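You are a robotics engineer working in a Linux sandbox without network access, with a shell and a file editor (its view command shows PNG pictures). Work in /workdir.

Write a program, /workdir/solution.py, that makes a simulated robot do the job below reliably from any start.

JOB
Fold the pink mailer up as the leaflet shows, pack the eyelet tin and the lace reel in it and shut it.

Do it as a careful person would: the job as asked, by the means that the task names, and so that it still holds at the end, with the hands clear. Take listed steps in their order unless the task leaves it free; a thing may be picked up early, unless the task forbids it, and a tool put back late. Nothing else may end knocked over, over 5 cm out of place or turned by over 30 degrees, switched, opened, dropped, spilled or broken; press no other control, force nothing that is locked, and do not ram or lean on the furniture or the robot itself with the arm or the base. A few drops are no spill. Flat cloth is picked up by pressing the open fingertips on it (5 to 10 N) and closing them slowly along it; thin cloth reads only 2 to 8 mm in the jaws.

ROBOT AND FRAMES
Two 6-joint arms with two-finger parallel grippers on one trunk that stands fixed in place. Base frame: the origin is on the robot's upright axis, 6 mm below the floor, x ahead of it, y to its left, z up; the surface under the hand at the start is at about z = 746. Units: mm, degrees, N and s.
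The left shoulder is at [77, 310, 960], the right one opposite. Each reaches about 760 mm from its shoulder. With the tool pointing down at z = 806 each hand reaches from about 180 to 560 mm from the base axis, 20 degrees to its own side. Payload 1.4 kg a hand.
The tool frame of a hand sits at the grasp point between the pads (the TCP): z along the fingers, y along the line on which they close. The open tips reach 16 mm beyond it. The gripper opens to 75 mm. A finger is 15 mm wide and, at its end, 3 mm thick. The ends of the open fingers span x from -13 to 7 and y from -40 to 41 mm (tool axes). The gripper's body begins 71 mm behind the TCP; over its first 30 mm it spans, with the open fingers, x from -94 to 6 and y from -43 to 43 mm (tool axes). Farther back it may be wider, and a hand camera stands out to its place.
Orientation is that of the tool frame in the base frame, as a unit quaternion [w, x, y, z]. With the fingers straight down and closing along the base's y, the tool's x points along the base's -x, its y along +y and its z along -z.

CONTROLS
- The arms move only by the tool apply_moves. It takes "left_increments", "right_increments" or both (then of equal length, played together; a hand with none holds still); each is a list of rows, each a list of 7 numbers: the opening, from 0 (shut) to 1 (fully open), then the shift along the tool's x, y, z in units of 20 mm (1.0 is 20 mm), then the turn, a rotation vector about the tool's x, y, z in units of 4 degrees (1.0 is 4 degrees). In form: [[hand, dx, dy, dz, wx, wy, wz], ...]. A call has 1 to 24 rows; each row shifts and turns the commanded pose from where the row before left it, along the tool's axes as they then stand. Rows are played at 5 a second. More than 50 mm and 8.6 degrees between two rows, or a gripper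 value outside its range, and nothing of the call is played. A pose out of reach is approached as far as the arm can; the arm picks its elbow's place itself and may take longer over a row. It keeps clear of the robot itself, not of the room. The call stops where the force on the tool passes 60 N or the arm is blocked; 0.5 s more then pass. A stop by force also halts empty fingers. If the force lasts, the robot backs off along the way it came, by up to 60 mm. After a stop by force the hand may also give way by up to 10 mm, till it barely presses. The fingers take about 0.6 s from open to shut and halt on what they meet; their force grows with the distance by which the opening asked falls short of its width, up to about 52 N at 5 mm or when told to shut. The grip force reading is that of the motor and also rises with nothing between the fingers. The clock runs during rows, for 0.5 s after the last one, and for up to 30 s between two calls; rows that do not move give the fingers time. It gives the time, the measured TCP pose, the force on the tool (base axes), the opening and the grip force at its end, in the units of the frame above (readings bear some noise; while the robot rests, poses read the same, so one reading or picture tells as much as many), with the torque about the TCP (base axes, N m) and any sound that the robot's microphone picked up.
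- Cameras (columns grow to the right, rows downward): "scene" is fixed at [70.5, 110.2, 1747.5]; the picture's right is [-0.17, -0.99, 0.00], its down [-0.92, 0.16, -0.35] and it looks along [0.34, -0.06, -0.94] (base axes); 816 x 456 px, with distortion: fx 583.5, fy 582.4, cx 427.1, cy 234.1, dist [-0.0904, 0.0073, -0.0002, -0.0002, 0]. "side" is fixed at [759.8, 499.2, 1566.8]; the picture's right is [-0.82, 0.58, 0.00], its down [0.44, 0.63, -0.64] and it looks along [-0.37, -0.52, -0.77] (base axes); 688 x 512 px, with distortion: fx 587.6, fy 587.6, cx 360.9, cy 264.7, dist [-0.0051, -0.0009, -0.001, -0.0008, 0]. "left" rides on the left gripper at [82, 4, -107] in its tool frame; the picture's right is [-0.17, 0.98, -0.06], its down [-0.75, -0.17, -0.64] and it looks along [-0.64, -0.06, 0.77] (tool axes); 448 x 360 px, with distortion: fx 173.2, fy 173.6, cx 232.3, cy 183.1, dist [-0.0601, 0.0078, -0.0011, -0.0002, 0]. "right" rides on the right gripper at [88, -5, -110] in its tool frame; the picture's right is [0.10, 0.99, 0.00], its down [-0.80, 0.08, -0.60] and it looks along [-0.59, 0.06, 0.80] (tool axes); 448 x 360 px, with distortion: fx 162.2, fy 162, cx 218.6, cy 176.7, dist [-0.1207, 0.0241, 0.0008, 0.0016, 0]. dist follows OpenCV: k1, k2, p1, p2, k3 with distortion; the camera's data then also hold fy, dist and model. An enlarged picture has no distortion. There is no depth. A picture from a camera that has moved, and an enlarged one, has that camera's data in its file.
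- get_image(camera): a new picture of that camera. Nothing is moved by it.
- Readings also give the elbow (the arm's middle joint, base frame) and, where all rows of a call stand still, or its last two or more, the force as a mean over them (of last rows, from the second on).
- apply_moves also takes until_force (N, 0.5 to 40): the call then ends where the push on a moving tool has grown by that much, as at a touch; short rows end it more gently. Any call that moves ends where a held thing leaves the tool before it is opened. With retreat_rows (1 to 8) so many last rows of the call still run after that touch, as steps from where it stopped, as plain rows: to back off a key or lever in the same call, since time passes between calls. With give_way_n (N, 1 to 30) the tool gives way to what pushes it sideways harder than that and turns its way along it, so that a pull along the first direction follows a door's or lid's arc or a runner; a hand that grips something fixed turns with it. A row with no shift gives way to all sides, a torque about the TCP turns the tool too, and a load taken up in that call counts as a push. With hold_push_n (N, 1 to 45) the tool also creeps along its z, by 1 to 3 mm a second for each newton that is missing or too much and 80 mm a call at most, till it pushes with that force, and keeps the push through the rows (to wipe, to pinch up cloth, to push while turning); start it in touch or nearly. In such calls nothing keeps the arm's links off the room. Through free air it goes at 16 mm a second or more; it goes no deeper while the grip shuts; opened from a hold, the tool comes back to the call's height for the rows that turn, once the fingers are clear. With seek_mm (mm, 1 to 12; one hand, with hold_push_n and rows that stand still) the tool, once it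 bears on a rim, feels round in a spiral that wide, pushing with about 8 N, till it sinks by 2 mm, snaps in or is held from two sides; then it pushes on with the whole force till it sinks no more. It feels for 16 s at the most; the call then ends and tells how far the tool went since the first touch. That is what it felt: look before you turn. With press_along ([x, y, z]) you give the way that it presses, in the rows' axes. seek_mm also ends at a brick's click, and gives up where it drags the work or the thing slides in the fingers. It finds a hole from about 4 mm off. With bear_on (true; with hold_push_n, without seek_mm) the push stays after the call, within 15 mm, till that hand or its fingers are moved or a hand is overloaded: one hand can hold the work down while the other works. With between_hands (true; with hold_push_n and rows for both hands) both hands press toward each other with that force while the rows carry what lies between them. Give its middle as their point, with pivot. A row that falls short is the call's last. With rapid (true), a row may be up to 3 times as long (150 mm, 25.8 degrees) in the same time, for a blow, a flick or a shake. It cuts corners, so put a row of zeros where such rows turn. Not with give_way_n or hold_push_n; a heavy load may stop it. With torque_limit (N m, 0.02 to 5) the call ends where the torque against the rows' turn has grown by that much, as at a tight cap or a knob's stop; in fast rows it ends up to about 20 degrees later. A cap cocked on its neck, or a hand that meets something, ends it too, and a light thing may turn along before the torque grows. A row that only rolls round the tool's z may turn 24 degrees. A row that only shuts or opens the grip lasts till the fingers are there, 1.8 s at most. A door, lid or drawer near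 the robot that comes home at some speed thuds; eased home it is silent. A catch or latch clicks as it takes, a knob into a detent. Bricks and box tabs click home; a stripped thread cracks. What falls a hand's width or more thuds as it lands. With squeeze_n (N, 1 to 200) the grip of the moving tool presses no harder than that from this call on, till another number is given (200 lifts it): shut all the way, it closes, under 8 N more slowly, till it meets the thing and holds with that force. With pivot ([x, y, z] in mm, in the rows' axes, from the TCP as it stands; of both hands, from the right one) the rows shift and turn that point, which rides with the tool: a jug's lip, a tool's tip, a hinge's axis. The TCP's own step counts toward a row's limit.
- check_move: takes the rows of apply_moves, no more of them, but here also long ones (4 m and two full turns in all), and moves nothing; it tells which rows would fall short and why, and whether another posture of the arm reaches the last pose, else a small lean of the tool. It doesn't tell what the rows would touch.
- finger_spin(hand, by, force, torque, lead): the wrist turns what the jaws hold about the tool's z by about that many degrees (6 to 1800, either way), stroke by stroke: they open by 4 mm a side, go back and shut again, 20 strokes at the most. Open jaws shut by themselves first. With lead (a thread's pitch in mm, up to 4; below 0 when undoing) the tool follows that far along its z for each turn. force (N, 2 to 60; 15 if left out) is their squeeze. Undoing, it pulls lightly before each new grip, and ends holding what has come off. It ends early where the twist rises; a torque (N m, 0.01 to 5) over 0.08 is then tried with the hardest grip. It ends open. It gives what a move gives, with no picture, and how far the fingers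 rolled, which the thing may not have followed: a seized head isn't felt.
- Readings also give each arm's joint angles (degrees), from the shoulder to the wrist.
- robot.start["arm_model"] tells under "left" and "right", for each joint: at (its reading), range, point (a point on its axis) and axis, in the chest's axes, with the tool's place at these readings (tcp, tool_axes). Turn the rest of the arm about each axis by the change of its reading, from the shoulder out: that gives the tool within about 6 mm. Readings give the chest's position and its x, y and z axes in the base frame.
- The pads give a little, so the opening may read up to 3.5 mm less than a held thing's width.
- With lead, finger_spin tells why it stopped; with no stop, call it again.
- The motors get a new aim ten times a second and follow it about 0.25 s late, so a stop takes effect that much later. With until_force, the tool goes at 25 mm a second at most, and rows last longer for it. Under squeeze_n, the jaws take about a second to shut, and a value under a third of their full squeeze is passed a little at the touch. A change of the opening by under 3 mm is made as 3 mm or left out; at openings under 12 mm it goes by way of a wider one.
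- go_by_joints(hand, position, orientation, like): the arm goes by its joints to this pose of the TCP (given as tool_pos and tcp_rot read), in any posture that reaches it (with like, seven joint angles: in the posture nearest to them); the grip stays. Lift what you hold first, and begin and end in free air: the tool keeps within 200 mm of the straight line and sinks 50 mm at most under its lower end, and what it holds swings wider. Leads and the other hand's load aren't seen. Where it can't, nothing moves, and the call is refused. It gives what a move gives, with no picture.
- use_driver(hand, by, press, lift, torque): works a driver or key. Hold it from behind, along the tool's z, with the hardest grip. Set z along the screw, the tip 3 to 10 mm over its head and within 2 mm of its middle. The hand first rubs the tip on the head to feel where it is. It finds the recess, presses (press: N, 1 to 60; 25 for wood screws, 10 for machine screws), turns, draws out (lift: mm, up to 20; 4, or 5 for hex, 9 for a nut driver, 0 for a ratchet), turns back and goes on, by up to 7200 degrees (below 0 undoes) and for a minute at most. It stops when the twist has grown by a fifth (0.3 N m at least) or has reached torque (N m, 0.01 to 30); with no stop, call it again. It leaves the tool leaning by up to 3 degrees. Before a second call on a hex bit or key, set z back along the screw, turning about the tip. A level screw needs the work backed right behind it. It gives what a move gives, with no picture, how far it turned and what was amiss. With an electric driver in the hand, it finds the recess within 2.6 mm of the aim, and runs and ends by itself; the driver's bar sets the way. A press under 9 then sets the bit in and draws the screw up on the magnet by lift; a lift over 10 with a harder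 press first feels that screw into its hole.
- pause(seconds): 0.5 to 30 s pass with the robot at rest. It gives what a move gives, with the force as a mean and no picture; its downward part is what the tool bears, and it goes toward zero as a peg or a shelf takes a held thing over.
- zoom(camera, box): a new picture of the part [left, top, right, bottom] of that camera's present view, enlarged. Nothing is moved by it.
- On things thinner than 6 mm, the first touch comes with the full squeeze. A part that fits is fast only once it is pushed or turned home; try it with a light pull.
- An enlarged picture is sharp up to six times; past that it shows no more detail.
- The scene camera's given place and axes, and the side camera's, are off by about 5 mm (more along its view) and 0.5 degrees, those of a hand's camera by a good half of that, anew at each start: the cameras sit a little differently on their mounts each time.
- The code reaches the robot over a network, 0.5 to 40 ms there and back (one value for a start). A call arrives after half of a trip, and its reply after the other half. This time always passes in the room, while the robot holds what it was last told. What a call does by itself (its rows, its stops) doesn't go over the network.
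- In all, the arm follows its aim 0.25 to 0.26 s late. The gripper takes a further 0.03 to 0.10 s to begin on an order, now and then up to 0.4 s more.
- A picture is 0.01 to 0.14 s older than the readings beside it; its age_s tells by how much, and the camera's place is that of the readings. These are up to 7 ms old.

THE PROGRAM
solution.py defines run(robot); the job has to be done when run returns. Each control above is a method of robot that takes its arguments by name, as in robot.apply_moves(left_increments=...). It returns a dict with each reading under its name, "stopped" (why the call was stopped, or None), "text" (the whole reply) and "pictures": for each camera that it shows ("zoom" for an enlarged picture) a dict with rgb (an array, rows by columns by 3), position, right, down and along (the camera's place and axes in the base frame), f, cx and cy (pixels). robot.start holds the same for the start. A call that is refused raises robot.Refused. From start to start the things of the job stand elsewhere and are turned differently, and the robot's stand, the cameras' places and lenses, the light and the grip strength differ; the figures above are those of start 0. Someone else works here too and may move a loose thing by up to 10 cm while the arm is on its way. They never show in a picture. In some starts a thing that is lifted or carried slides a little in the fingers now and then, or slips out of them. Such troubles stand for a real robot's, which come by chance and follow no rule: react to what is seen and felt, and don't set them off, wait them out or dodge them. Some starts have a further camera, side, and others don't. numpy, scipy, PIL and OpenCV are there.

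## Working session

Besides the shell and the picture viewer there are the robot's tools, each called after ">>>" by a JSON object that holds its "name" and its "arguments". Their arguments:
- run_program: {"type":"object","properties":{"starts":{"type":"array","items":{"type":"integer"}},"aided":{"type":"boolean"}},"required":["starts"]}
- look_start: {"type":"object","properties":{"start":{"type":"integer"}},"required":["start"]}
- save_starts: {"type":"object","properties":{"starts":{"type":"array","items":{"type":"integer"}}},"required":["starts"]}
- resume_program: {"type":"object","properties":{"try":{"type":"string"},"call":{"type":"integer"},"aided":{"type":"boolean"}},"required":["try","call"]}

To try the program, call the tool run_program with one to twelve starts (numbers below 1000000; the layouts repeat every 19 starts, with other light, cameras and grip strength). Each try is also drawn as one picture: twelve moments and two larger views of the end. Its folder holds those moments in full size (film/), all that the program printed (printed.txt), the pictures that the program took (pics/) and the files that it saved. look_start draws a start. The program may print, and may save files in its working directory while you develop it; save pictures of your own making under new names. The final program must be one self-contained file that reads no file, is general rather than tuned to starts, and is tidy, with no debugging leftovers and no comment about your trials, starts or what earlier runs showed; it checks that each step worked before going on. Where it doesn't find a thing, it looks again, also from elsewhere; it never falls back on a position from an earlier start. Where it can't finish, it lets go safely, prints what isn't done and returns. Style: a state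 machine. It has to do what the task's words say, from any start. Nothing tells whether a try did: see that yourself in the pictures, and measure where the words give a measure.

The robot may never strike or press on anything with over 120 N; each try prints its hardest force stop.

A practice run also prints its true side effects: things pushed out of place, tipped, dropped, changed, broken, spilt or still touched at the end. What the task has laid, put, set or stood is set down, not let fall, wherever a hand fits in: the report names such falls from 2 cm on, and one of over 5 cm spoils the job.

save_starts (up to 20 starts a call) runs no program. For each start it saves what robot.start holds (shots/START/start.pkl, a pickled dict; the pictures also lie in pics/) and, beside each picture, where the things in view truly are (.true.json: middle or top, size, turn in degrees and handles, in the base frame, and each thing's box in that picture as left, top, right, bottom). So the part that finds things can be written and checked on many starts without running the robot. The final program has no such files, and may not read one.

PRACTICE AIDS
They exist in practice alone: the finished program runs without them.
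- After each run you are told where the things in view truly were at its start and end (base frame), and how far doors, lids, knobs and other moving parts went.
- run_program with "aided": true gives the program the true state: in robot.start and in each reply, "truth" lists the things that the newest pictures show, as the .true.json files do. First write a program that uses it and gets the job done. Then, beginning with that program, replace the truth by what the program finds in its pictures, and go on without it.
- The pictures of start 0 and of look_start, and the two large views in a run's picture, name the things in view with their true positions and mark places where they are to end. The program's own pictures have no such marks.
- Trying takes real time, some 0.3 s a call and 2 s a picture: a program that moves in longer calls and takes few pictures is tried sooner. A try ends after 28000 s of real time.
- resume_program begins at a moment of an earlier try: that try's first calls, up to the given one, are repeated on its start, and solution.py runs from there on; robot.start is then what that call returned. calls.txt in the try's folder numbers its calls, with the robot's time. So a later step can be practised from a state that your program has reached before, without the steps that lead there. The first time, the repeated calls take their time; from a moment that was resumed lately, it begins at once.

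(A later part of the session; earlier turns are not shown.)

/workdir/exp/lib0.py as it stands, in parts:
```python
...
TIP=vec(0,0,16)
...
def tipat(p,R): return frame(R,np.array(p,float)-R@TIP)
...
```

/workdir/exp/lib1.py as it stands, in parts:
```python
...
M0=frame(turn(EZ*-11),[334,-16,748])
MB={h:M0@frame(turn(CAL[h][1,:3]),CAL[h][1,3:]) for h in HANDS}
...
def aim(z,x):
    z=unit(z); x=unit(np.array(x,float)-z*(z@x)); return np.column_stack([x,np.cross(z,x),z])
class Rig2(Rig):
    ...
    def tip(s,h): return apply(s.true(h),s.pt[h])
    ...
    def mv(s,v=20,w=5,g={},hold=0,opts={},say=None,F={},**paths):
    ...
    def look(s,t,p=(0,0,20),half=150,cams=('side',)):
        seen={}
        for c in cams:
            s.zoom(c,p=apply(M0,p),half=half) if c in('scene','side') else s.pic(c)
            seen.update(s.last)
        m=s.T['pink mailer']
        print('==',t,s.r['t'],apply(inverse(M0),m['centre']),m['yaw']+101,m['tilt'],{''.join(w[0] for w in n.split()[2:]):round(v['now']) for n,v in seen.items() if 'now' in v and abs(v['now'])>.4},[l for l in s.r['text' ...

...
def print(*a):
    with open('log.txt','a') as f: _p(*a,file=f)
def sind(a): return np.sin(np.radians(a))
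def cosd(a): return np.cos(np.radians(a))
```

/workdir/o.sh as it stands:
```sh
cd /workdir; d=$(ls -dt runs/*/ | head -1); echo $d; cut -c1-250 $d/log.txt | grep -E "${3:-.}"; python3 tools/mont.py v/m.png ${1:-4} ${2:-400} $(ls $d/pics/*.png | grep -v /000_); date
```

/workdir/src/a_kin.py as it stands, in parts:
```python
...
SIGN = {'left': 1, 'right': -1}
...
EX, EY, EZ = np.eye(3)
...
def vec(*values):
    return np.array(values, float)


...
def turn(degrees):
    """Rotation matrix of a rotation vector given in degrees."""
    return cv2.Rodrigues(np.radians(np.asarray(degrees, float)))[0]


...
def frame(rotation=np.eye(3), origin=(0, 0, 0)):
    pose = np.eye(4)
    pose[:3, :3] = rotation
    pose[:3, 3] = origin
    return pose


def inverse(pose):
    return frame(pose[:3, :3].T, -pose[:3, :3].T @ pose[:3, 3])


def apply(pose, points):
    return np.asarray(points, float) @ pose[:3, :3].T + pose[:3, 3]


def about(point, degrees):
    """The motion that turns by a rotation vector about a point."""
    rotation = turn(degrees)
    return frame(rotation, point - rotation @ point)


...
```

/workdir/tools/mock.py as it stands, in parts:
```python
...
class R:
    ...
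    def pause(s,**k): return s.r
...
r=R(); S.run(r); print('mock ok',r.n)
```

```bash
cd /workdir && cat exp/lib0.py exp/lib1.py && cat tools/mock.py
```

```text
import pickle, time
np.set_printoptions(precision=1,suppress=True,linewidth=200)
def reading(r,h):
    q=r[h+'_tcp_rot']; return frame(Rotation.from_quat([q[1],q[2],q[3],q[0]]).as_matrix(),r[h+'_tool_pos'])
TIP=vec(0,0,16)
def blend(a,b,t):
    R=a[:3,:3]@turn(t*turn_of(a[:3,:3].T@b[:3,:3])); p=(1-t)*apply(a,TIP)+t*apply(b,TIP)
    return frame(R,p-R@TIP)
def tipat(p,R): return frame(R,np.array(p,float)-R@TIP)
class Rig:
    def __init__(s,robot):
        s.robot=robot; s.r=robot.start; s.cmd={h:reading(s.r,h) for h in HANDS}; s.g={h:s.r[h+'_gripper_width']/75 for h in HANDS}; s.log=[]; s.T={}
    def go(s,v=30,w=7,g={},hold=0,opts={},**paths):
        n=max(len(p) for p in paths.values()); rows={h:[] for h in paths}; s.g.update(g)
        for i in range(n):
            k=1
            for h,p in paths.items():
                b=p[min(i,len(p)-1)]; d=inverse(s.cmd[h])@b
                k=max(k,int(np.ceil(np.linalg.norm(d[:3,3])/v)),int(np.ceil(np.linalg.norm(turn_of(d[:3,:3]))/w)))
            for h,p in paths.items():
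                a=s.cmd[h]; b=p[min(i,len(p)-1)]
                for j in range(k):
                    c=blend(a,b,(j+1)/k); d=inverse(s.cmd[h])@c; s.cmd[h]=c
                    rows[h].append([float(np.clip(s.g[h],0,1)),*(d[:3,3]/20),*(turn_of(d[:3,:3])/4)])
        for h in rows: rows[h]+=[[float(np.clip(s.g[h],0,1)),0,0,0,0,0,0]]*hold
        for i in range(0,len(rows[h]),24):
            s.r=s.robot.apply_moves(**{h+'_increments':rows[h][i:i+24] for h in rows},**opts)
            ex=[l for l in s.r['text'].split('\n') if not l.startswith(('t:','left_','right_','chest')) and 'joints allow' not in l]
            if ex: print('TEXT',ex)
            if s.r['stopped']: print('STOPPED',s.r['stopped']); break
        return s.r
    def zoom(s,c,box=None,p=None,half=None):
        k=s.robot.start['pictures'][c]
        if box is None:
            d=np.array(p)-k['position']; z=d@k['along']
            u=k['cx']+k['f']*(d@k['right'])/z; v=k['cy']+k['f']*(d@k['down'])/z; a=half*k['f']/z; box=[u-a,v-a,u+a,v+a]
        r=s.robot.zoom(camera=c,box=[float(b) for b in box]); s.truth(r); return r['pictures']['zoom']
    def pic(s,c):
        r=s.robot.get_image(camera=c); s.truth(r); return r['pictures'][c]
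    def truth(s,r):
        s.last={t['name']:t for t in r.get('truth',[])}; s.T.update(s.last)

def grav(h,q):
    T,P,A=chain(h,q)
    pts=[(1,(P[1]+P[2])/2,1.4),(2,(P[2]+P[3])/2,.9),(3,(P[3]+P[4])/2,.46),(4,P[4],.4),(5,apply(T,[-44,0,-90]),.7)]
    return np.array([sum(np.cross(c-P[j],[0,0,-9.81*m])@A[j] for k,c,m in pts if k>=j)/1000 for j in range(6)])
CAL={'left':np.array([[1.09, -0.59, -0.1, -2.8, 1.04, -1.4], [-0.32, 0.53, -0.91, 7.62, -2.43, 0.08], [0.22, -0.12, -0.09, 0.46, -0.9, -0.58], [-0.0, 0.05, 0.03, 0.38, -0.1, -0.0], [-0.0, -0.02, -0.0, -0.13, 0.14, -0.0], [-0.17, 0.01, 0.02, -0.02, -0.03, -0.06]]),
'right':np.array([[-0.32, -0.12, 0.36, 1.93, 2.66, 1.23], [0.16, 0.85, -0.9, -6.2, -6.67, 0.18], [-0.2, 0.28, 0.32, -2.75, 0.25, -1.99], [0.0, 0.04, 0.03, 0.17, 0.51, -0.0], [0.0, -0.0, 0.01, 0.17, -0.02, 0.0], [-0.19, -0.06, -0.01, -0.03, -0.05, -0.03]])}
M0=frame(turn(EZ*-11),[334,-16,748])
MB={h:M0@frame(turn(CAL[h][1,:3]),CAL[h][1,3:]) for h in HANDS}
def dq(h,q):
    x=CAL[h]; g=grav(h,q); return x[0]+x[3]*g+x[4]*np.tanh(g/.05)
DEAD=vec(.4,.75,.65,.4,.55,.4)
def aim(z,x):
    z=unit(z); x=unit(np.array(x,float)-z*(z@x)); return np.column_stack([x,np.cross(z,x),z])
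class Rig2(Rig):
    """poses in the mailer's frame"""
    def __init__(s,robot):
        super().__init__(robot); s.goal={h:s.true(h) for h in HANDS}; s.lead={h:np.zeros(6) for h in HANDS}; s.q={h:joints_for(h,s.cmd[h])[0] for h in HANDS}; s.truth(robot.start); s.n=0; s.pt={h:TIP for h in HANDS}
    def true(s,h):
        q=joints_for(h,reading(s.r,h))[0]; e=joints_for(h,s.cmd[h])[0]-q
        return inverse(MB[h])@chain(h,q+dq(h,q)+CAL[h][5]*np.tanh(e/.1))[0]
    def tip(s,h): return apply(s.true(h),s.pt[h])
    def at(s,h,p,R): return frame(R,np.array(p,float)-R@s.pt[h])
    def mv(s,v=20,w=5,g={},hold=0,opts={},say=None,F={},**paths):
        n=max(len(p) for p in paths.values()); out={h:[] for h in paths}
        for i in range(n):
            k=1
            for h,p in paths.items():
                d=inverse(s.goal[h])@p[min(i,len(p)-1)]
                k=max(k,int(np.ceil(np.linalg.norm(d[:3,3])/v)),int(np.ceil(np.linalg.norm(turn_of(d[:3,:3]))/w)))
            for h,p in paths.items():
                a=s.goal[h]; b=p[min(i,len(p)-1)]
                for j in range(k):
                    q,m=joints_for(h,MB[h]@blend(a,b,(j+1)/k))
                    if m<0: raise Exception(f'LIMIT {h} {q} {apply(b,TIP)}')
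                    q=q-dq(h,q); d=q-s.q[h]; s.q[h]=q; s.lead[h]=np.clip(s.lead[h]+d*8,-DEAD,DEAD)
                    T,P,A=chain(h,q); f=np.array(F.get(h,[0,0,0]),float); f=f[min(i,len(f)-1)] if f.ndim>1 else f
                    out[h].append(chain(h,q+s.lead[h]+np.degrees((np.cross(apply(T,s.pt[h])-P,MB[h][:3,:3]@f)*A).sum(1)/1000/KP))[0])
                s.goal[h]=b
        s.go(v=49,w=8.5,g=g,hold=hold,opts=opts,**out)
        if say is not None:
            for h in paths: s.say(h,say)
    def say(s,h,t=''):
        print(t,h[0],'goal',apply(s.goal[h],s.pt[h]),'tip',s.tip(h),'F',np.array(s.r[h+'_contact_force'])@MB[h][:3,:3],'w',s.r[h+'_gripper_width'])
    def look(s,t,p=(0,0,20),half=150,cams=('side',)):
        seen={}
        for c in cams:
            s.zoom(c,p=apply(M0,p),half=half) if c in('scene','side') else s.pic(c)
            seen.update(s.last)
        m=s.T['pink mailer']
        print('==',t,s.r['t'],apply(inverse(M0),m['centre']),m['yaw']+101,m['tilt'],{''.join(w[0] for w in n.split()[2:]):round(v['now']) for n,v in seen.items() if 'now' in v and abs(v['now'])>.4},[l for l in s.r['text'].split('\n') if 'sound' in l or 'hear' in l] or '')

KP=vec(80,80,80,10,10,10)
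_p=print
def print(*a):
    with open('log.txt','a') as f: _p(*a,file=f)
def sind(a): return np.sin(np.radians(a))
def cosd(a): return np.cos(np.radians(a))
import sys,pickle,os,json; sys.path.insert(0,'/workdir'); os.chdir('/tmp')
import solution as S, numpy as np
from scipy.spatial.transform import Rotation
class R:
    Refused=Exception
    def __init__(s):
        s.start=pickle.load(open('/workdir/shots/0/start.pkl','rb')); s.start['truth']=json.load(open('/workdir/shots/0/pics/000_scene.true.json'))['things']; s.r=dict(s.start); s.T={h:S.reading(s.r,h) for h in S.HANDS}; s.n=0
    def apply_moves(s,**k):
        s.r=dict(s.r); s.n+=1
        for h in S.HANDS:
            for row in k.get(h+'_increments',[]):
                s.T[h]=s.T[h]@S.frame(S.turn(np.array(row[4:])*4),np.array(row[1:4])*20)
                assert S.joints_for(h,s.T[h])[1]>0,(h,S.joints_for(h,s.T[h]))
            q=Rotation.from_matrix(s.T[h][:3,:3]).as_quat(); s.r[h+'_tcp_rot']=[q[3],*q[:3]]; s.r[h+'_tool_pos']=s.T[h][:3,3]
        return s.r
    def check_move(s,**k): return s.r
    def pause(s,**k): return s.r
    def get_image(s,**k): return s.r
    def zoom(s,camera,box): return dict(s.r,pictures={'zoom':s.start['pictures'][camera]})
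r=R(); S.run(r); print('mock ok',r.n)
```

```bash
cd /workdir && cat tools/flatfit.py tools/t2.py exp/cal1.py; cat exp/e5.py
```

```text
import sys,pickle; sys.path.insert(0,'/workdir/src'); sys.path.insert(0,'/workdir/tools')
from a_kin import *
from scipy.ndimage import map_coordinates, gaussian_filter
np.set_printoptions(precision=1,suppress=True,linewidth=200)
def reading(r,h):
    q=r[h+'_tcp_rot']; return frame(Rotation.from_quat([q[1],q[2],q[3],q[0]]).as_matrix(),r[h+'_tool_pos'])
def campose(c):
    R=np.column_stack([c['right'],c['down'],c['along']]); U,_,V=np.linalg.svd(R); return frame(U@V,c['position'])
def proj(c,P):
    x=P[...,0]/P[...,2]; y=P[...,1]/P[...,2]
    if 'dist' in c:
        k1,k2,p1,p2,k3=c['dist']; r=x*x+y*y; g=1+k1*r+k2*r*r+k3*r**3
        x,y=x*g+2*p1*x*y+p2*(r+2*x*x),y*g+p1*(r+2*y*y)+2*p2*x*y
    return np.stack([c['cx']+c['f']*x,c['cy']+c.get('fy',c['f'])*y],-1)
HALF=[(-110.5,11),(-110.5,75),(-108,75),(-107.5,94.5),(-92.5,120),(-56,120),(-52.5,116),None,(-50.5,122),(-50.5,140),(-46.5,140),(-43.5,205.5),(-10,205.5),None,(10,205.5),(43.5,205.5),(46.5,140),(50.5,140),(50.5,122),None,(52.5,116),(56,120),(92.5,120),(107.5,94.5),None,(121,92),(134,106),(153,119.5),(181.5,119.5),(198.5,67),(205.5,67),(205.5,62.5),(240,62.5),(247.8,61),(254.5,56.5),(259,49.8),(260.5,42),(260.5,0)]
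def samples(step=3):
    P=[];N=[];I=[]
    for i,(a,b) in enumerate(zip(HALF,HALF[1:])):
        if a is None or b is None: continue
        a=vec(*a,0);b=vec(*b,0);L=np.linalg.norm(b-a)
        if L<6: continue
        d=(b-a)/L;n=vec(-d[1],d[0],0)
        for t in np.arange(2,L-1.9,step):
            for s in (1,-1): P.append((a+t*d)*[1,s,1]);N.append(n*[1,s,1]);I.append((i,t/L))
    return np.array(P),np.array(N),np.array(I)
def pinkness(rgb):
    f=gaussian_filter(rgb.astype('f4'),(.7,.7,0)); return (f[...,0]-f[...,1])+0.6*np.minimum(f[...,2]-f[...,1],0)*2
def fit(c,T,ranges=(25,15,8,4,3,3),step=3):
    P0,N,I=samples(step); pk=pinkness(c['rgb']); lum=c['rgb'].astype('f4').mean(-1); H,W=pk.shape
    for rg in ranges:
        eye=inverse(T)[:3,3]; P=P0+[0,0,1.5]
        C=apply(T,P); u=proj(c,C); 
        t=unit(proj(c,apply(T,P+np.cross(N,EZ)))-u); n=np.stack([-t[:,1],t[:,0]],-1); n*=np.sign(((proj(c,apply(T,P+N))-u)*n).sum(-1))[:,None]
        s=np.arange(-rg-3,rg+3.01,.25); S=u[:,None]+n[:,None]*s[:,None]
        ok=(C[:,2]>20)&(np.hypot(C[:,0],C[:,1])<1.5*C[:,2])&(S[...,0].min(1)>0)&(S[...,0].max(1)<W-1)&(S[...,1].min(1)>0)&(S[...,1].max(1)<H-1)
        v=map_coordinates(pk,[S[...,1],S[...,0]],order=1); l=map_coordinates(lum,[S[...,1],S[...,0]],order=1)
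        g=-gaussian_filter(v,(0,2),order=(0,1))[:,12:-12]; j=g.argmax(1); ar=np.arange(len(j))
        ok&=(v[ar,j]-v[ar,j+24]>20)&(l[ar,j+24]>60)&(v[ar,j]>25)
        tgt=u+n*s[j+12][:,None]
        f=lambda x:((proj(c,apply(T@frame(turn(x[:3]),x[3:]),P[ok]))-tgt[ok])*n[ok]).sum(-1)
        if ok.sum()<20: return None
        r=least_squares(f,np.zeros(6),loss='cauchy',f_scale=max(.5,rg/6)); T=T@frame(turn(r.x[:3]),r.x[3:])
    sc=((proj(c,apply(T,P+N))-proj(c,apply(T,P)))*n).sum(-1)
    return T,r.fun,ok,-r.fun/sc[ok],I[ok],((eye-P)*N).sum(-1)[ok]/np.linalg.norm(eye-P,axis=1)[ok]
def draw(c,T,k=2):
    im=cv2.resize(c['rgb'],None,fx=k,fy=k,interpolation=cv2.INTER_CUBIC); P=samples()[0]+[0,0,1.5]; C=apply(T,P); C=C[C[:,2]>10]
    for u in proj(c,C):
        if abs(u).max()<5000: cv2.circle(im,(int((u[0]+.5)*k),int((u[1]+.5)*k)),1,(0,255,0),-1)
    return im
from flatfit import *
np.set_printoptions(precision=2)
def grav(h,q):
    T,P,A=chain(h,q)
    pts=[(1,(P[1]+P[2])/2,1.4),(2,(P[2]+P[3])/2,.9),(3,(P[3]+P[4])/2,.46),(4,P[4],.4),(5,apply(T,[-44,0,-90]),.7)]
    return np.array([sum(np.cross(c-P[j],[0,0,-9.81*m])@A[j] for k,c,m in pts if k>=j)/1000 for j in range(6)])
for run in ('004_start0','004_start17'):
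  D=pickle.load(open(f'v/{run}.pkl','rb'))
  m=D['truth']['pink mailer']; M0=frame(turn(EZ*(m['yaw']+90)),m['centre'])
  for h in HANDS:
    ds=[d for d in D['data'] if d['h']==h and d.get('ok')]
    for d in ds: d['qq']=joints_for(h,reading(d['r'],h))[0]; d['g']=grav(h,d['qq']); d['e']=joints_for(h,d['cmd'])[0]-d['qq']
    X=ds[0]['X']
    for name,mask in [('off',[1,1,0,0,0,0]),('off+cam',[1,1,1,0,0,0]),('+grav',[1,1,1,1,0,0]),('+sgn',[1,1,1,1,1,0]),('+lag',[1,1,1,1,1,1])]:
        def f(x,full=False):
            x=x.reshape(6,6)*np.array(mask)[:,None]; M=M0@frame(turn(x[1,:3]),x[1,3:]); Xc=X@frame(turn(x[2,:3]),x[2,3:]); o=[]
            for d in ds:
                T=chain(h,d['qq']+x[0]+x[3]*d['g']+x[4]*np.tanh(d['g']/.05)+x[5]*np.tanh(d['e']/.1))[0]
                E=inverse(T)@M@d['camM']@inverse(Xc); o.append(np.r_[T[:3,:3]@E[:3,3],turn_of(E[:3,:3])*3])
            if full: return np.array(o)
            return np.r_[np.ravel(o),(x/np.array([[3]*6,[.1,.1,1,3,3,1],[.3]*3+[3]*3,[.5]*6,[.5]*6,[.5]*6])).ravel()*.5]
        r=least_squares(f,np.zeros(36),loss='soft_l1'); e=f(r.x,True)
        print(run,h,len(ds),name,'med',np.median(abs(e),0),'max',abs(e).max(0)[:3])
        if name in('+lag','off+cam'): print(r.x.reshape(6,6)[:sum(mask)].round(2).tolist())
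def run(robot):
    G=Rig(robot); G.truth(robot.start); m=G.T['pink mailer']; M=frame(turn(EZ*(m['yaw']+90)),m['centre'])
    rng=np.random.default_rng(1); data=[]
    park={h:tipat([230,430*SIGN[h],930],DOWN) for h in HANDS}
    G.go(left=[park['left']],right=[park['right']],g=dict(left=0,right=0))
    fixed=[G.zoom(c,p=apply(M,[70,0,0]),half=210) for c in ('scene','side')]
    if abs(m['centre'][0]-334)<2:
        for p in [(0,150),(0,-150),(-70,60),(-70,-60),(80,60),(80,-60),(160,60),(160,-60),(230,0)]:
            fixed.append(G.zoom('scene',p=apply(M,[*p,0]),half=60))
    for h in HANDS:
        k=0
        while k<22:
            p=apply(M,[rng.uniform(-40,120),rng.uniform(-60,130)*SIGN[h],rng.uniform(40,130)])
            R=turn([SIGN[h]*rng.uniform(-55,10),rng.uniform(-35,20),0])@turn(EZ*(rng.uniform(-110,40)*SIGN[h]))@DOWN
            T=tipat(p,R)
            if min(joints_for(h,blend(G.cmd[h],T,t))[1] for t in (.25,.5,.75,1))<5: continue
            k+=1; r=G.go(**{h:[T]},g={h:(k%3)/2},hold=2)
            data.append(dict(h=h,cmd=T,r={a:b for a,b in r.items() if a!='truth'},pic=G.pic(h)))
            if k<4: print(joints_for(h,reading(r,h))[0],r[h+'_joint angles'])
            if k<4: data[-1]['z']=G.zoom(h,box=[150,110,300,230])
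            if k<9: data[-1]['fixed']=[G.zoom(c,p=apply(T,[-20,0,-30]),half=90) for c in ('scene','side')]
        G.go(**{h:[park[h]]})
    pickle.dump(dict(data=data,fixed=fixed,truth=G.T),open('cal.pkl','wb'))
def run(robot):
    G=Rig2(robot)
    RL=aim([0.3,-.6,-.8],[-1,-.5,0])
    G.mv(left=[tipat([75,10,100],RL)],right=[tipat([25,-215,100],DOWN)],g=dict(left=0,right=0))
    G.mv(left=[tipat([75,10,10],RL)]); G.mv(left=[tipat([75,10,3],RL)],v=3)
    for f in (10,20): G.mv(left=[tipat([75,10,3],RL)],F=dict(left=[0,0,-f]))
    x=76; L=lambda t:G.look(t,(70,-90,10),60,('right',))
    L('start'); y0=apply(inverse(M0),G.T['pink mailer']['centre'])[1]
    def lift(tilt,f,top,op=1):
        nonlocal A
        print('--',tilt,f,op)
        R=aim([0,sind(tilt),-cosd(tilt)],[-1,0,0]); G.pt['right']=vec(0,-37.5 if op else 2,16); A=lambda x,y,z:[G.at('right',[x,y+y0,z],R)]
        G.mv(right=A(x,-130,40),g=dict(right=op)); G.mv(right=A(x,-130,5)); G.mv(right=A(x,-128,-1),v=2,F=dict(right=[0,0,-1]))
        G.mv(right=A(x,-120,-1)*2,v=2,F=dict(right=[[0,1,-1],[0,f,-2]]),say='push')
        an=[a for a in range(5,100,5) if a<=top]
        G.mv(right=[A(x,-75-45*cosd(a),45*sind(a)-1)[0] for a in an],v=5,F=dict(right=[[0,f*cosd(a)+1.5*sind(a),1.5*cosd(a)-f*sind(a)] for a in an]),say='up'); L('lift')
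        ok=G.T['pink mailer right back ear']['now']>5
        G.mv(right=A(x,-75-45*cosd(top),45*sind(top)-1)+A(x,-75-60*cosd(top),60*sind(top)))
        return ok
    A=None
    lift(10,8,35); L('rel')
    if G.T['pink mailer right back ear']['now']<5: return
    R=aim([0,sind(25),-cosd(25)],[-1,0,0]); G.pt['right']=TIP; A=lambda x,y,z:[G.at('right',[x,y+y0,z],R)]
    G.mv(right=A(x,-140,40),g=dict(right=0)); G.mv(right=A(x,-135,2)); G.mv(right=A(x,-112,2),v=4); L('under')
    for top,f in ((160,2),(180,3),(180,3),(180,15)):
        an=range(20,top+1,10)
        G.mv(right=[A(x,-76-32*cosd(a)-3*sind(a),32*sind(a)-3*cosd(a))[0] for a in an],v=5,say='fold',F=dict(right=[[0,min(f,2.5)*sind(a),(f if a>165 else 2)*cosd(a)] for a in an])); L('fold')
        if f>10: G.r=robot.pause(seconds=10); L('held')
        G.mv(right=[A(x,-76-32*cosd(a)-3*sind(a),32*sind(a)-3*cosd(a))[0] for a in range(top,59,-20)]+A(x,-125,15),v=15); L('rel')
```

View /workdir/start0/pics/000_scene.png

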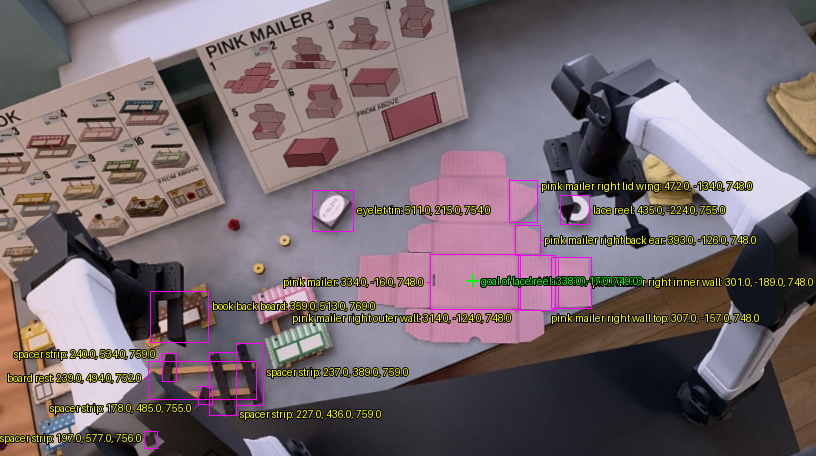

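```bash
cd /workdir && ls runs/013_start0 runs/013_start0/film; cat runs/013_start0/log.txt | cut -c1-220; cat shots/0/pics/000_scene.true.json | head -c 3000; ls v
```

```text
runs/013_start0:
calls.txt
film
film.png
log.txt
pics
printed.txt
solution.py

runs/013_start0/film:
00_0s.png
01_5s.png
02_11s.png
03_17s.png
04_22s.png
05_30s.png
06_45s.png
07_50s.png
08_56s.png
09_61s.png
10_75s.png
11_78s.png
== start 11.0 [ 1.2 -0.8  0. ] 0.0 0 {} 
-- 10 8 1
push r goal [  76.  -120.8   -1. ] tip [  76.2 -118.1   -0.9] F [ -4.4 -10.4   3.9] w 74.9
up r goal [  76.  -112.7   24.8] tip [  76.4 -111.5   23.5] F [-3.5 -9.3  1.5] w 74.9
== lift 19.0 [ 1.2 -0.8  0. ] 0.0 0 {'rbe': 34} 
== rel 20.2 [ 1.2 -0.8  0. ] 0.0 0 {'rbe': 11} 
== under 24.1 [ 1.2 -0.8  0. ] 0.0 0 {'rbe': 7} 
fold r goal [ 76.  -47.7  13.8] tip [ 78.6 -47.6  13.2] F [-1.3 -2.5  3.2] w 0.0
== fold 31.2 [ 1.2 -0.8  0. ] 0.0 0 {'rbe': 157} 
== rel 33.7 [ 1.2 -0.8  0. ] 0.0 0 {'rbe': 81} 
fold r goal [ 76.  -44.8   3. ] tip [ 76.2 -46.3   4.8] F [-1.7 -1.6  6.3] w 0.0
== fold 42.0 [ 1.2 -0.8  0. ] 0.0 0 {'rbe': 172} 
== rel 44.7 [ 1.2 -0.8  0. ] 0.0 0 {'rbe': 92} 
fold r goal [ 76.  -44.8   3. ] tip [ 76.4 -47.1   4.9] F [-2.4 -2.6  5.7] w 0.0
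== fold 53.0 [ 1.2 -0.8  0. ] 0.0 0 {'rbe': 172} 
== rel 55.7 [ 1.2 -0.8  0. ] 0.0 0 {'rbe': 97} 
fold r goal [ 76.  -44.8   3. ] tip [ 75.3 -52.2   1.7] F [-3.2 -3.8 18.7] w 0.0
== fold 64.2 [ 1.2 -0.8  0. ] 0.0 0 {'rbe': 172} 
== held 74.8 [ 1.2 -0.8  0. ] 0.0 0 {'rbe': 172} 
== rel 77.6 [ 1.2 -0.8  0. ] 0.0 0 {'rbe': 104} 
{"time_s": 0.0, "things": [{"name": "pink mailer", "centre": [334.0, -16.0, 748.0], "size": [156.0, 98.0, 3.0], "yaw": -101.0, "tilt": 0, "foot_top_z": [746.0, 749.0], "box": [430, 254, 520, 309]}, {"name": "eyelet tin", "centre": [511.0, 215.0, 754.0], "size": [65.0, 45.0, 16.0], "yaw": -42.0, "tilt": 0, "foot_top_z": [746.0, 763.0], "box": [312, 190, 353, 231]}, {"name": "pink mailer inside", "top": [338.0, -17.0, 749.0], "size": [112.0, 71.0], "yaw": -101.0}, {"name": "lace reel", "centre": [435.0, -224.0, 755.0], "size": [51.0, 48.0, 18.0], "yaw": 5.0, "tilt": 0, "foot_top_z": [746.0, 764.0], "box": [560, 195, 589, 224]}, {"name": "spacer strip", "centre": [227.0, 436.0, 759.0], "size": [105.0, 15.0, 4.0], "yaw": 12.0, "tilt": 0, "foot_top_z": [757.0, 761.0], "box": [209, 352, 236, 415]}, {"name": "board rest", "centre": [239.0, 494.0, 752.0], "size": [52.0, 225.0, 11.0], "yaw": -6.0, "tilt": 0, "foot_top_z": [746.0, 757.0], "box": [148, 361, 256, 399]}, {"name": "spacer strip", "centre": [240.0, 534.0, 759.0], "size": [105.0, 15.0, 4.0], "yaw": -12.0, "tilt": 0, "foot_top_z": [757.0, 761.0], "box": [162, 353, 176, 381]}, {"name": "spacer strip", "centre": [237.0, 389.0, 759.0], "size": [105.0, 15.0, 4.0], "yaw": 12.0, "tilt": 0, "foot_top_z": [757.0, 761.0], "box": [236, 343, 263, 405]}, {"name": "pink mailer right inner wall", "centre": [301.0, -189.0, 748.0], "handles": [[297.0, -211.0, 748.0]], "moves": "turns", "axis": [-0.98, 0.19, 0.0], "pivot":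 [307.0, -160.0, 748.0], "now": -0.0, "shut_open": [90.0, 0.0], "box": [555, 257, 591, 308]}, {"name": "pink mailer right wall top", "centre": [307.0, -157.0, 748.0], "moves": "turns", "axis": [-0.98, 0.19, 0.0], "pivot": [308.0, -153.0, 748.0], "now": -0.0, "shut_open": [90.0, 0.0], "box": [551, 257, 558, 308]}, {"name": "spacer strip", "centre": [178.0, 485.0, 755.0], "size": [105.0, 15.0, 4.0], "yaw": -26.0, "tilt": 7, "foot_top_z": [746.0, 763.0], "box": [198, 386, 212, 404]}, {"name": "pink mailer right back ear", "centre": [393.0, -126.0, 748.0], "handles": [[386.0, -140.0, 748.0]], "moves": "turns", "axis": [-0.98, 0.19, 0.0], "pivot": [399.0, -105.0, 748.0], "now": 0.0, "shut_open": [90.0, 0.0], "box": [515, 225, 540, 255]}, {"name": "pink mailer right outer wall", "centre": [314.0, -124.0, 748.0], "moves": "turns", "axis": [-0.98, 0.19, 0.0], "pivot": [320.0, -93.0, 748.0], "now": -0.0, "shut_open": [90.0, 0.0], "box": [518, 255, 555, 310]}, {"name": "book back board", "centre": [359.0, 513.0, 769.0], "size": [105.0, 56.0, 45.0], "yaw": -78.0, "tilt": 0, "foot_top_z": [746.0, 791.0], "box": [150, 291, 208, 342]}, {"name": "spacer strip", "centre": [197.0, 577.0, 756.0], "size": [105.0, 15.0, 4.0], "yaw": 12.0, "tilt": 8, "foot_top_z": [746.0, 765.0], "box": [144, 431, 157, 448]}, {"name": "pink mailer right lid wing", "centre": [472.0, -134.0, 748.0], "handles": [[477.0, -157.0, 748.0]], "moves": "turns", "axis": [-0.98, 0.19, 0.0], "pivot": [475.0, -112.0, 748.0], "now": 0.0, "shut_ope004_start0.pkl
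004_start17.pkl
all.png
m.png
rect.png
```

View /workdir/v/rect.png

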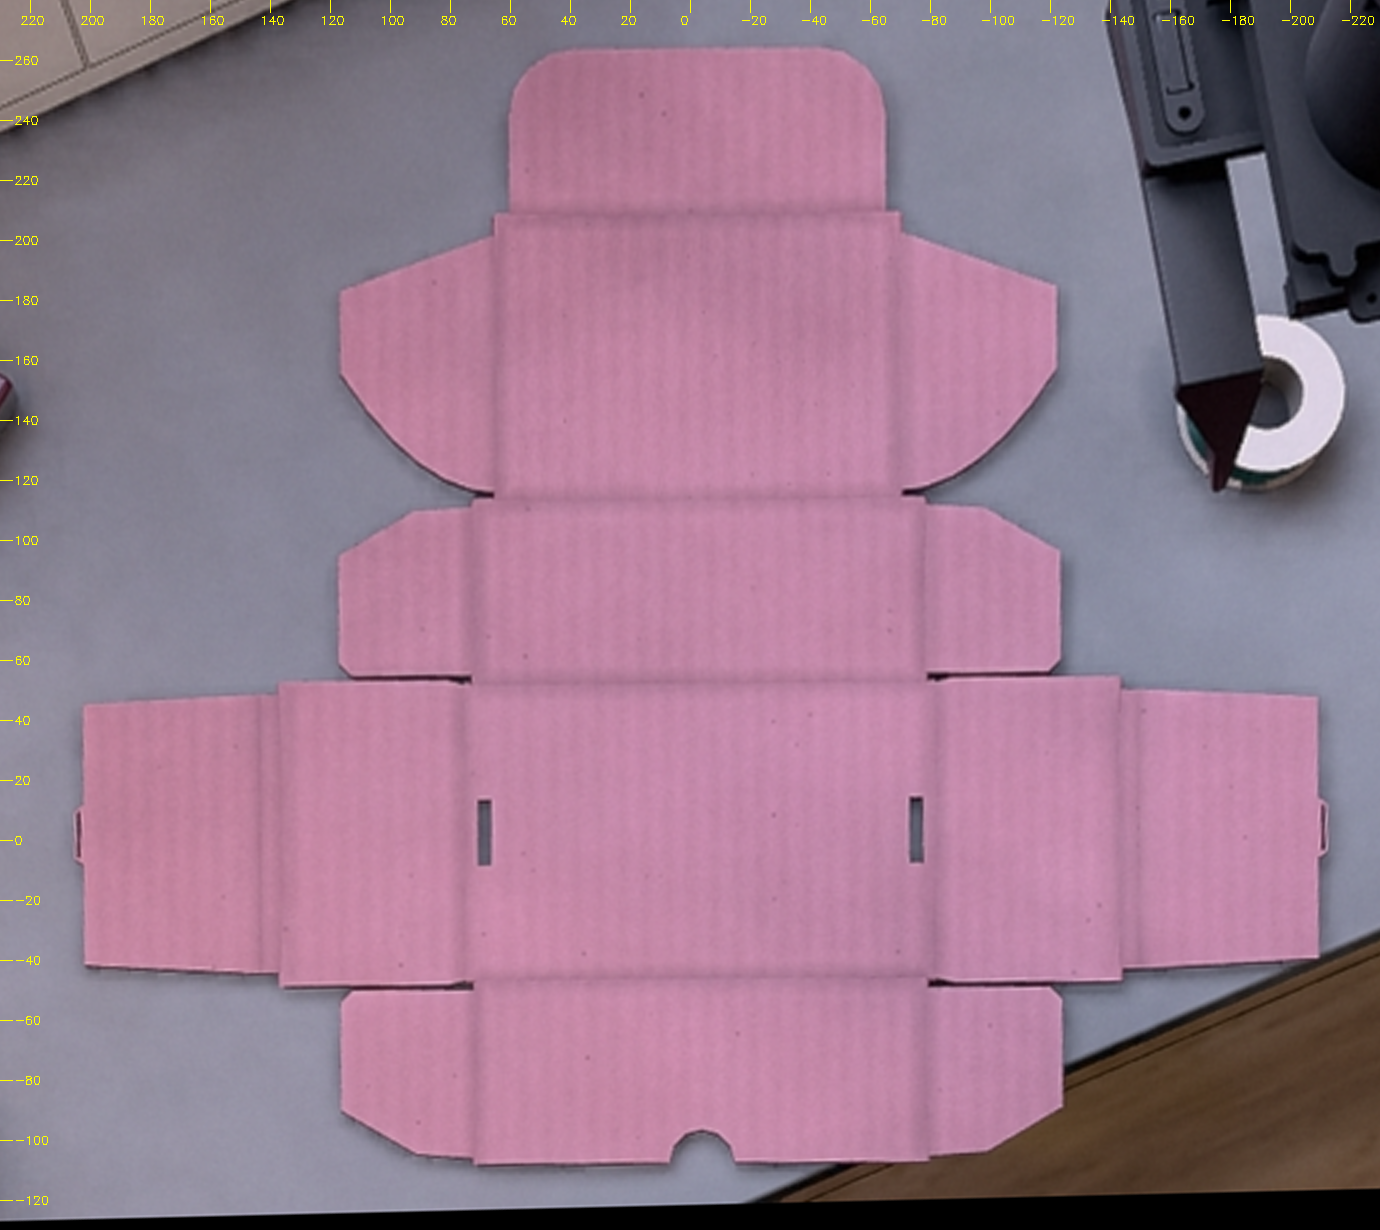

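```bash
cd /workdir && head -12 runs/013_start0/calls.txt | cut -c1-160; cat runs/013_start0/printed.txt | head -20; cat tools/mont.py
```

```text
1 5.4 s apply_moves
2 6.4 s apply_moves
3 7.9 s apply_moves
4 9.1 s apply_moves
5 10.0 s apply_moves
6 11.0 s apply_moves
7 11.0 s get_image
8 13.0 s apply_moves
9 13.9 s apply_moves
10 15.3 s apply_moves
11 17.0 s apply_moves
12 19.0 s apply_moves
import sys
from PIL import Image, ImageDraw
def mont(files,out,cols=3,w=600,labels=None,crop=None):
    ims=[Image.open(f).convert('RGB') if isinstance(f,str) else f for f in files]
    if crop: ims=[i.crop(crop) for i in ims]
    ims=[i.resize((w,int(i.height*w/i.width)),Image.LANCZOS) for i in ims]
    h=max(i.height for i in ims); rows=(len(ims)+cols-1)//cols
    M=Image.new('RGB',(w*cols,h*rows))
    for k,i in enumerate(ims):
        M.paste(i,(k%cols*w,k//cols*h))
        d=ImageDraw.Draw(M); t=labels[k] if labels else (files[k].split('/')[-1] if isinstance(files[k],str) else str(k))
        d.rectangle([k%cols*w,k//cols*h,k%cols*w+6*len(t)+4,k//cols*h+12],fill='black'); d.text((k%cols*w+2,k//cols*h),t,fill='yellow')
    M.save(out)
if __name__=='__main__':
    mont(sys.argv[4:],sys.argv[1],int(sys.argv[2]),int(sys.argv[3]))
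```

```bash
cd /workdir && cat > src/b_card.py <<'EOF'


# ---------------------------------------------------------------- the mailer

# The mailer's frame: the origin in the middle of its base, x toward the lid, y to the left.
CARD = 3.0


def both_sides(half):
    return half + [(x, -y) for x, y in reversed(half)]


def mailer_panels():
    """For each panel its parent, a point of its crease, the way it runs from there, and its flat outline."""
    notch = [(-110.5 + 11 * np.sin(a), 11 * np.cos(a)) for a in np.radians([0, 35, 70])]
    panels = {
        'base': (None, (0, 0), (1, 0), both_sides([(-49, 78.2), (49, 78.2)])),
        'front': ('base', (-49, 0), (-1, 0), both_sides([(-49, 75), (-110.5, 75)] + notch)),
        'back': ('base', (49, 0), (1, 0), both_sides([(49, 75), (110, 75)])),
        'lid': ('back', (110, 0), (1, 0), both_sides([(110, 67), (205.5, 67)])),
        'flap': ('lid', (205.5, 0), (1, 0),
                 both_sides([(205.5, 62.5), (240, 62.5), (247.8, 61), (254.5, 56.5), (259, 49.8), (260.5, 42)])),
    }
    for side, s in SIGN.items():
        ear = [(52.5, 75), (52.5, 116), (56, 120), (92.5, 120), (107.5, 94.5), (108, 75)]
        wing = [(112, 67), (113.5, 76), (121, 92), (134, 106), (153, 119.5), (181.5, 119.5), (198.5, 67)]
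        for name, parent, crease, outline in [
            ('front ear', 'front', 75, [(-x, y) for x, y in ear]),
            ('back ear', 'back', 75, ear),
            ('wing', 'lid', 67, wing),
            ('outer', 'base', 78.2, [(-50.5, 78.2), (-50.5, 139.2), (50.5, 139.2), (50.5, 78.2)]),
            ('top', side + ' outer', 139.2, [(-46.5, 139.2), (-46.2, 146.2), (46.2, 146.2), (46.5, 139.2)]),
            ('inner', side + ' top', 146.2, [(-46.2, 146.2), (-43.5, 205.5), (43.5, 205.5), (46.2, 146.2)]),
        ]:
            panels[f'{side} {name}'] = (parent, (0, s * crease), (0, s), [(x, s * y) for x, y in outline])
    return {name: (parent, vec(*point, 0), vec(*way, 0), np.array([vec(x, y, 0) for x, y in outline]))
            for name, (parent, point, way, outline) in panels.items()}


PANELS = mailer_panels()


def panel_poses(angles):
    """The motion of each panel from the flat blank at these crease angles."""
    poses = {None: np.eye(4)}
    for name, (parent, point, way, _) in PANELS.items():
        angle = angles.get(name, 0)
        poses[name] = poses[parent] @ about(point, angle * vec(way[1], -way[0], 0)) if angle else poses[parent]
    return poses
EOF
cat > exp/lib2.py <<'EOF'

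class Count:
    def __init__(s,robot): s.robot=robot; s.start=robot.start; s.n=0; s.Refused=robot.Refused
    def __getattr__(s,k):
        f=getattr(s.robot,k)
        def g(**kw): s.n+=1; return f(**kw)
        return g
class Rig3(Rig2):
    def __init__(s,robot):
        super().__init__(Count(robot)); s.B=np.eye(4)
        if RESUME:
            d=pickle.loads(RESUME); s.robot.n=d.pop('n'); s.__dict__.update(d)
    def mark(s,name):
        pickle.dump(dict({k:getattr(s,k) for k in 'cmd goal lead q g pt B T'.split()},n=s.robot.n),open(f'mark_{name}.pkl','wb')); print('MARK',name,s.robot.n)
    def at(s,h,p,R): return s.B@frame(R,np.array(p,float)-R@s.pt[h])
    def say(s,h,t=''):
        I=inverse(s.B); print(t,h[0],'goal',apply(I@s.goal[h],s.pt[h]),'tip',apply(I,s.tip(h)),'F',np.array(s.r[h+'_contact_force'])@MB[h][:3,:3],'w',s.r[h+'_gripper_width'])
    def to(s,h,R,*ps,g=None,F=None,**k):
        s.mv(**{h:[s.at(h,p,R[i] if isinstance(R,list) else R) for i,p in enumerate(ps)]},g={} if g is None else {h:g},F={} if F is None else {h:np.array(F,float)@s.B[:3,:3].T},**k)
    def sync(s):
        m=s.T['pink mailer']; p=apply(inverse(M0),m['centre']); s.B=frame(turn(EZ*(m['yaw']+101)),[p[0],p[1],0])
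    def hold(s,h,R,x,y,f=18,z=3):
        s.pt[h]=TIP; s.to(h,R,[x,y,z+7],g=0); s.to(h,R,[x,y,z],v=3)
        s.to(h,R,[x,y,z],[x,y,z],[x,y,z],F=[[0,0,-f/3],[0,0,-f*2/3],[0,0,-f]])
def S(h,t,lean=0):
    """thin along x, camera outward; tilt t to own side, lean toward the robot"""
    s=SIGN[h]; return turn(-lean*EY)@aim([0,-s*sind(t),-cosd(t)],[0,s,0])
def T(h,t,side=0):
    """thin along y, camera to the robot; tilt t toward robot, side toward own side"""
    s=SIGN[h]; return turn(-s*side*EX)@aim([sind(t),0,-cosd(t)],[-1,0,0])
EOF
cat > b.sh <<'EOF'
cd /workdir; python3 - "$2" > /tmp/res.py <<'PY'
import sys
print('\nRESUME=',repr(open(sys.argv[1],'rb').read()) if sys.argv[1] else None)
PY
cat src/a_kin.py src/b_card.py /tmp/res.py exp/lib0.py exp/lib1.py exp/lib2.py exp/$1.py > solution.py; python3 tools/mock.py 2>&1 | grep -v '\^\^' | tail -6; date
EOF
sed -i 's/^r=R(); S.run(r)/r=R()\nif S.RESUME: r.T=dict(pickle.loads(S.RESUME)["cmd"])\nS.run(r)/' tools/mock.py
cat > exp/e6.py <<'EOF'
def run(robot):
    G=Rig3(robot); l,r='left','right'
    L=lambda t:G.look(t,(-50,0,20),75,('side',))
    RL=S(l,35,0); RR=S(r,15,10)
    G.mv(left=[tipat([26,50,120],RL)],right=[tipat([-150,-60,100],RR)],g=dict(left=0,right=0))
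    G.hold(l,RL,26,45); L('start'); G.sync(); G.mark('held')
    y=-30; G.pt[r]=vec(0,0,16)
    G.to(r,RR,[-122,y,30],[-122,y,5]); G.to(r,RR,[-120,y,-1],v=2,F=[0,0,-1],say='down')
    G.to(r,RR,[-112,y,-1],[-112,y,-1],v=2,F=[[1,0,-1],[8,0,-1]],say='push')
    an=range(5,41,5); f=8
    G.to(r,RR,*[[-51-61*cosd(a),y,61*sind(a)-1] for a in an],v=6,F=[[f*cosd(a)+2*sind(a),0,2*cosd(a)-f*sind(a)] for a in an],say='up'); L('lift')
    G.to(r,RR,[-51-61*cosd(40),y,61*sind(40)],[-51-75*cosd(40),y,75*sind(40)]); L('rel')
    RR=S(r,30,25)
    G.to(r,RR,[-130,y,30],[-125,y,3]); G.to(r,RR,[-100,y,3],v=4); L('under')
    P=lambda a:[-50-48*cosd(a)-3*sind(a),y-10*min(1,a/90),48*sind(a)-3*cosd(a)]
    for wait in (0,15,30):
        an=range(20 if not wait else 70,181,10)
        G.to(r,RR,*[P(a) for a in an],v=9,say='fold',F=[[4*sind(a),0,4*cosd(a)] for a in an]); L('fold')
        if wait: G.r=G.robot.pause(seconds=wait)
        G.to(r,RR,*[P(a) for a in range(180,59,-20)],v=15); L('rel')
    G.mark('front')
    # unfold again
    G.to(r,RR,[-80,-40,75]); RR=S(r,35,-20); G.to(r,RR,[0,-40,75],[0,-40,30])
    P=lambda a:[-50-48*cosd(a)+3*sind(a),-40,48*sind(a)+3*cosd(a)]
    for low in (70,45,0):
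        an=range(130,low-1,-5)
        G.to(r,RR,*[P(a) for a in an],v=9,say='unfold',F=[[-2*sind(a),0,-2*cosd(a)] for a in an]); L('unfold')
        G.to(r,RR,*[P(a) for a in range(low,141,10)],v=15); L('rel')
EOF
sh b.sh e6
```

```text
mock ok 26
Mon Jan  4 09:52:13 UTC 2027
```

>>> {"name": "run_program", "arguments": {"starts": [0], "aided": true}}

```text
start 0: the program ran to its end; ended at 114 s after 44 calls; force stops 0; side effects: mailer left side is still touched; picture: runs/014_start0/film.png
truly, at the start (base frame, mm): pink mailer middle [334.0, -16.0, 748.0], turned -101.0 degrees; eyelet tin middle [511.0, 215.0, 754.0], turned -42.0 degrees; pink mailer inside top [338.0, -17.0, 749.0], turned -101.0 degrees; lace reel middle [435.0, -224.0, 755.0], turned 5.0 degrees; spacer strip middle [227.0, 436.0, 759.0], turned 12.0 degrees; board rest middle [239.0, 494.0, 752.0], turned -6.0 degrees; spacer strip middle [240.0, 534.0, 759.0], turned -12.0 degrees; spacer strip middle [237.0, 389.0, 759.0], turned 12.0 degrees; pink mailer right inner wall middle [301.0, -189.0, 748.0], turned to -0.0 degrees (shut 90.0, open 0.0); pink mailer right wall top middle [307.0, -157.0, 748.0], turned to -0.0 degrees (shut 90.0, open 0.0); spacer strip middle [178.0, 485.0, 755.0], turned -26.0 degrees; pink mailer right back ear middle [393.0, -126.0, 748.0], turned to 0.0 degrees (shut 90.0, open 0.0); pink mailer right outer wall middle [314.0, -124.0, 748.0], turned to -0.0 degrees (shut 90.0, open 0.0); book back board middle [359.0, 513.0, 769.0], turned -78.0 degrees; spacer strip middle [197.0, 577.0, 756.0], turned 12.0 degrees; pink mailer right lid wing middle [472.0, -134.0, 748.0], turned to 0.0 degrees (shut 90.0, open 0.0)
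truly, at the end (base frame, mm): pink mailer middle [335.0, -17.0, 748.0], turned -101.0 degrees; eyelet tin middle [511.0, 215.0, 754.0], turned -42.0 degrees; pink mailer inside top [339.0, -17.0, 749.0], turned -101.0 degrees; lace reel middle [435.0, -224.0, 755.0], turned 5.0 degrees; pink mailer left outer wall middle [355.0, 90.0, 748.0], turned to 0.0 degrees (shut 90.0, open 0.0); pink mailer left wall top middle [361.0, 124.0, 748.0], turned to 0.1 degrees (shut 90.0, open 0.0); pink mailer left back ear middle [429.0, 63.0, 748.0], turned to 0.0 degrees (shut 90.0, open 0.0); pink mailer left inner wall middle [368.0, 156.0, 748.0], turned to -0.0 degrees (shut 90.0, open 0.0); pink mailer left front ear middle [276.0, 92.0, 748.0], turned to 0.0 degrees (shut 90.0, open 0.0); pink mailer right outer wall middle [314.0, -124.0, 748.0], turned to -0.0 degrees (shut 90.0, open 0.0); pink mailer right back ear middle [393.0, -126.0, 748.0], turned to -0.0 degrees (shut 90.0, open 0.0); pink mailer right wall top middle [308.0, -157.0, 748.0], turned to -0.0 degrees (shut 90.0, open 0.0); pink mailer back wall middle [413.0, -32.0, 748.0], turned to 0.0 degrees (shut 90.0, open 0.0); pink mailer front wall middle [257.0, -2.0, 748.0], turned to 0.0 degrees (shut 90.0, open 0.0); pink mailer right inner wall middle [302.0, -189.0, 748.0], turned to -0.0 degrees (shut 90.0, open 0.0); pink mailer right front ear middle [240.0, -97.0, 748.0], turned to -0.0 degrees (shut 90.0, open 0.0)
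truly, parts that move: pink mailer right inner wall turns from 90 (shut) to 0 (open) degrees: -0 at the start, -0 to -0 on the way, -0 at the end; pink mailer right wall top turns from 90 (shut) to 0 (open) degrees: -0 at the start, -0 to -0 on the way, -0 at the end; pink mailer right back ear turns from 90 (shut) to 0 (open) degrees: 0 at the start, 0 to 0 on the way, -0 at the end; pink mailer right outer wall turns from 90 (shut) to 0 (open) degrees: -0 at the start, -0 to -0 on the way, -0 at the end; pink mailer right lid wing turns from 90 (shut) to 0 (open) degrees: 0 at the start, 0 to 0 on the way, 0 at the end; pink mailer right front ear turns from 90 (shut) to 0 (open) degrees: -0 at the start, -0 to -0 on the way, -0 at the end; pink mailer left outer wall turns from 90 (shut) to 0 (open) degrees: -0 at the start, -0 to -0 on the way, 0 at the end; pink mailer left wall top turns from 90 (shut) to 0 (open) degrees: -0 at the start, -0 to 0.1 on the way, 0.1 at the end
```

```bash
cd /workdir && sh o.sh 6 260
```

```text
runs/014_start0/
TEXT ["right hand out of reach, approached as far as the arm can: row 21 (row 21: the arm would meet the robot's body; short by 12.0 mm and 3.0 degrees)"]
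== start 8.9 [-0.  0.  0.] 0.0 0 {} 
MARK held 5
down r goal [-120.  -30.   -1.] tip [-94.2 -51.5  13.2] F [-1.3  1.6  1.9] w 0.0
push r goal [-112.  -30.   -1.] tip [-48.4 -54.3  20.7] F [-2.3 -5.   1.6] w 0.0
up r goal [-97.7 -30.   38.2] tip [-36.3 -60.2  55.6] F [-0.8  0.5 -1.9] w 0.0
== lift 16.1 [-0.  0.  0.] 0.0 0 {} 
== rel 17.3 [-0.  0.  0.] 0.0 0 {} 
TEXT ["right hand out of reach, approached as far as the arm can: row 5 (row 5: the arm would meet the robot's body; short by 14.0 mm and 3.0 degrees)"]
== under 20.8 [-0.  0.  0.] 0.0 0 {} 
fold r goal [ -2. -40.   3.] tip [  8.9 -88.4  36. ] F [0.7 1.3 1.7] w 0.0
== fold 25.0 [ 0.2 -1.   0. ] 0.0 0 {} 
== rel 28.2 [ 0.2 -1.   0. ] 0.0 0 {} 
fold r goal [ -2. -40.   3.] tip [ 10.  -87.6  35.6] F [-0.5  1.   1. ] w 0.0
== fold 31.3 [ 0.2 -1.   0. ] 0.0 0 {} 
== rel 50.0 [ 0.2 -1.   0. ] 0.0 0 {} 
fold r goal [ -2. -40.   3.] tip [  9.5 -87.6  36.9] F [-0.2 -0.2  2.7] w 0.0
== fold 53.0 [ 0.2 -1.   0. ] 0.0 0 {} 
== rel 86.8 [ 1.2 -0.8  0. ] 0.0 0 {} 
MARK front 29
unfold r goal [-63.6 -40.   46.1] tip [-45.4 -64.6  95. ] F [ 4.1  1.2 -0. ] w 0.0
== unfold 94.3 [ 1.2 -0.8  0. ] 0.0 0 {} 
== rel 96.5 [ 1.2 -0.8  0. ] 0.0 0 {} 
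unfold r goal [-81.8 -40.   36.1] tip [-65.5 -64.7  81.3] F [-0.  -0.8 -0.4] w 0.0
== unfold 100.7 [ 1.2 -0.8  0. ] 0.0 0 {} 
== rel 103.3 [ 1.2 -0.8  0. ] 0.0 0 {} 
unfold r goal [-98. -40.   3.] tip [-75.1 -61.7  51.7] F [0.6 0.2 2.7] w 0.0
== unfold 109.9 [ 1.2 -0.8  0. ] 0.0 0 {} 
== rel 113.5 [ 1.2 -0.8  0. ] 0.0 0 {} 
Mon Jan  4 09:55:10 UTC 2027
```

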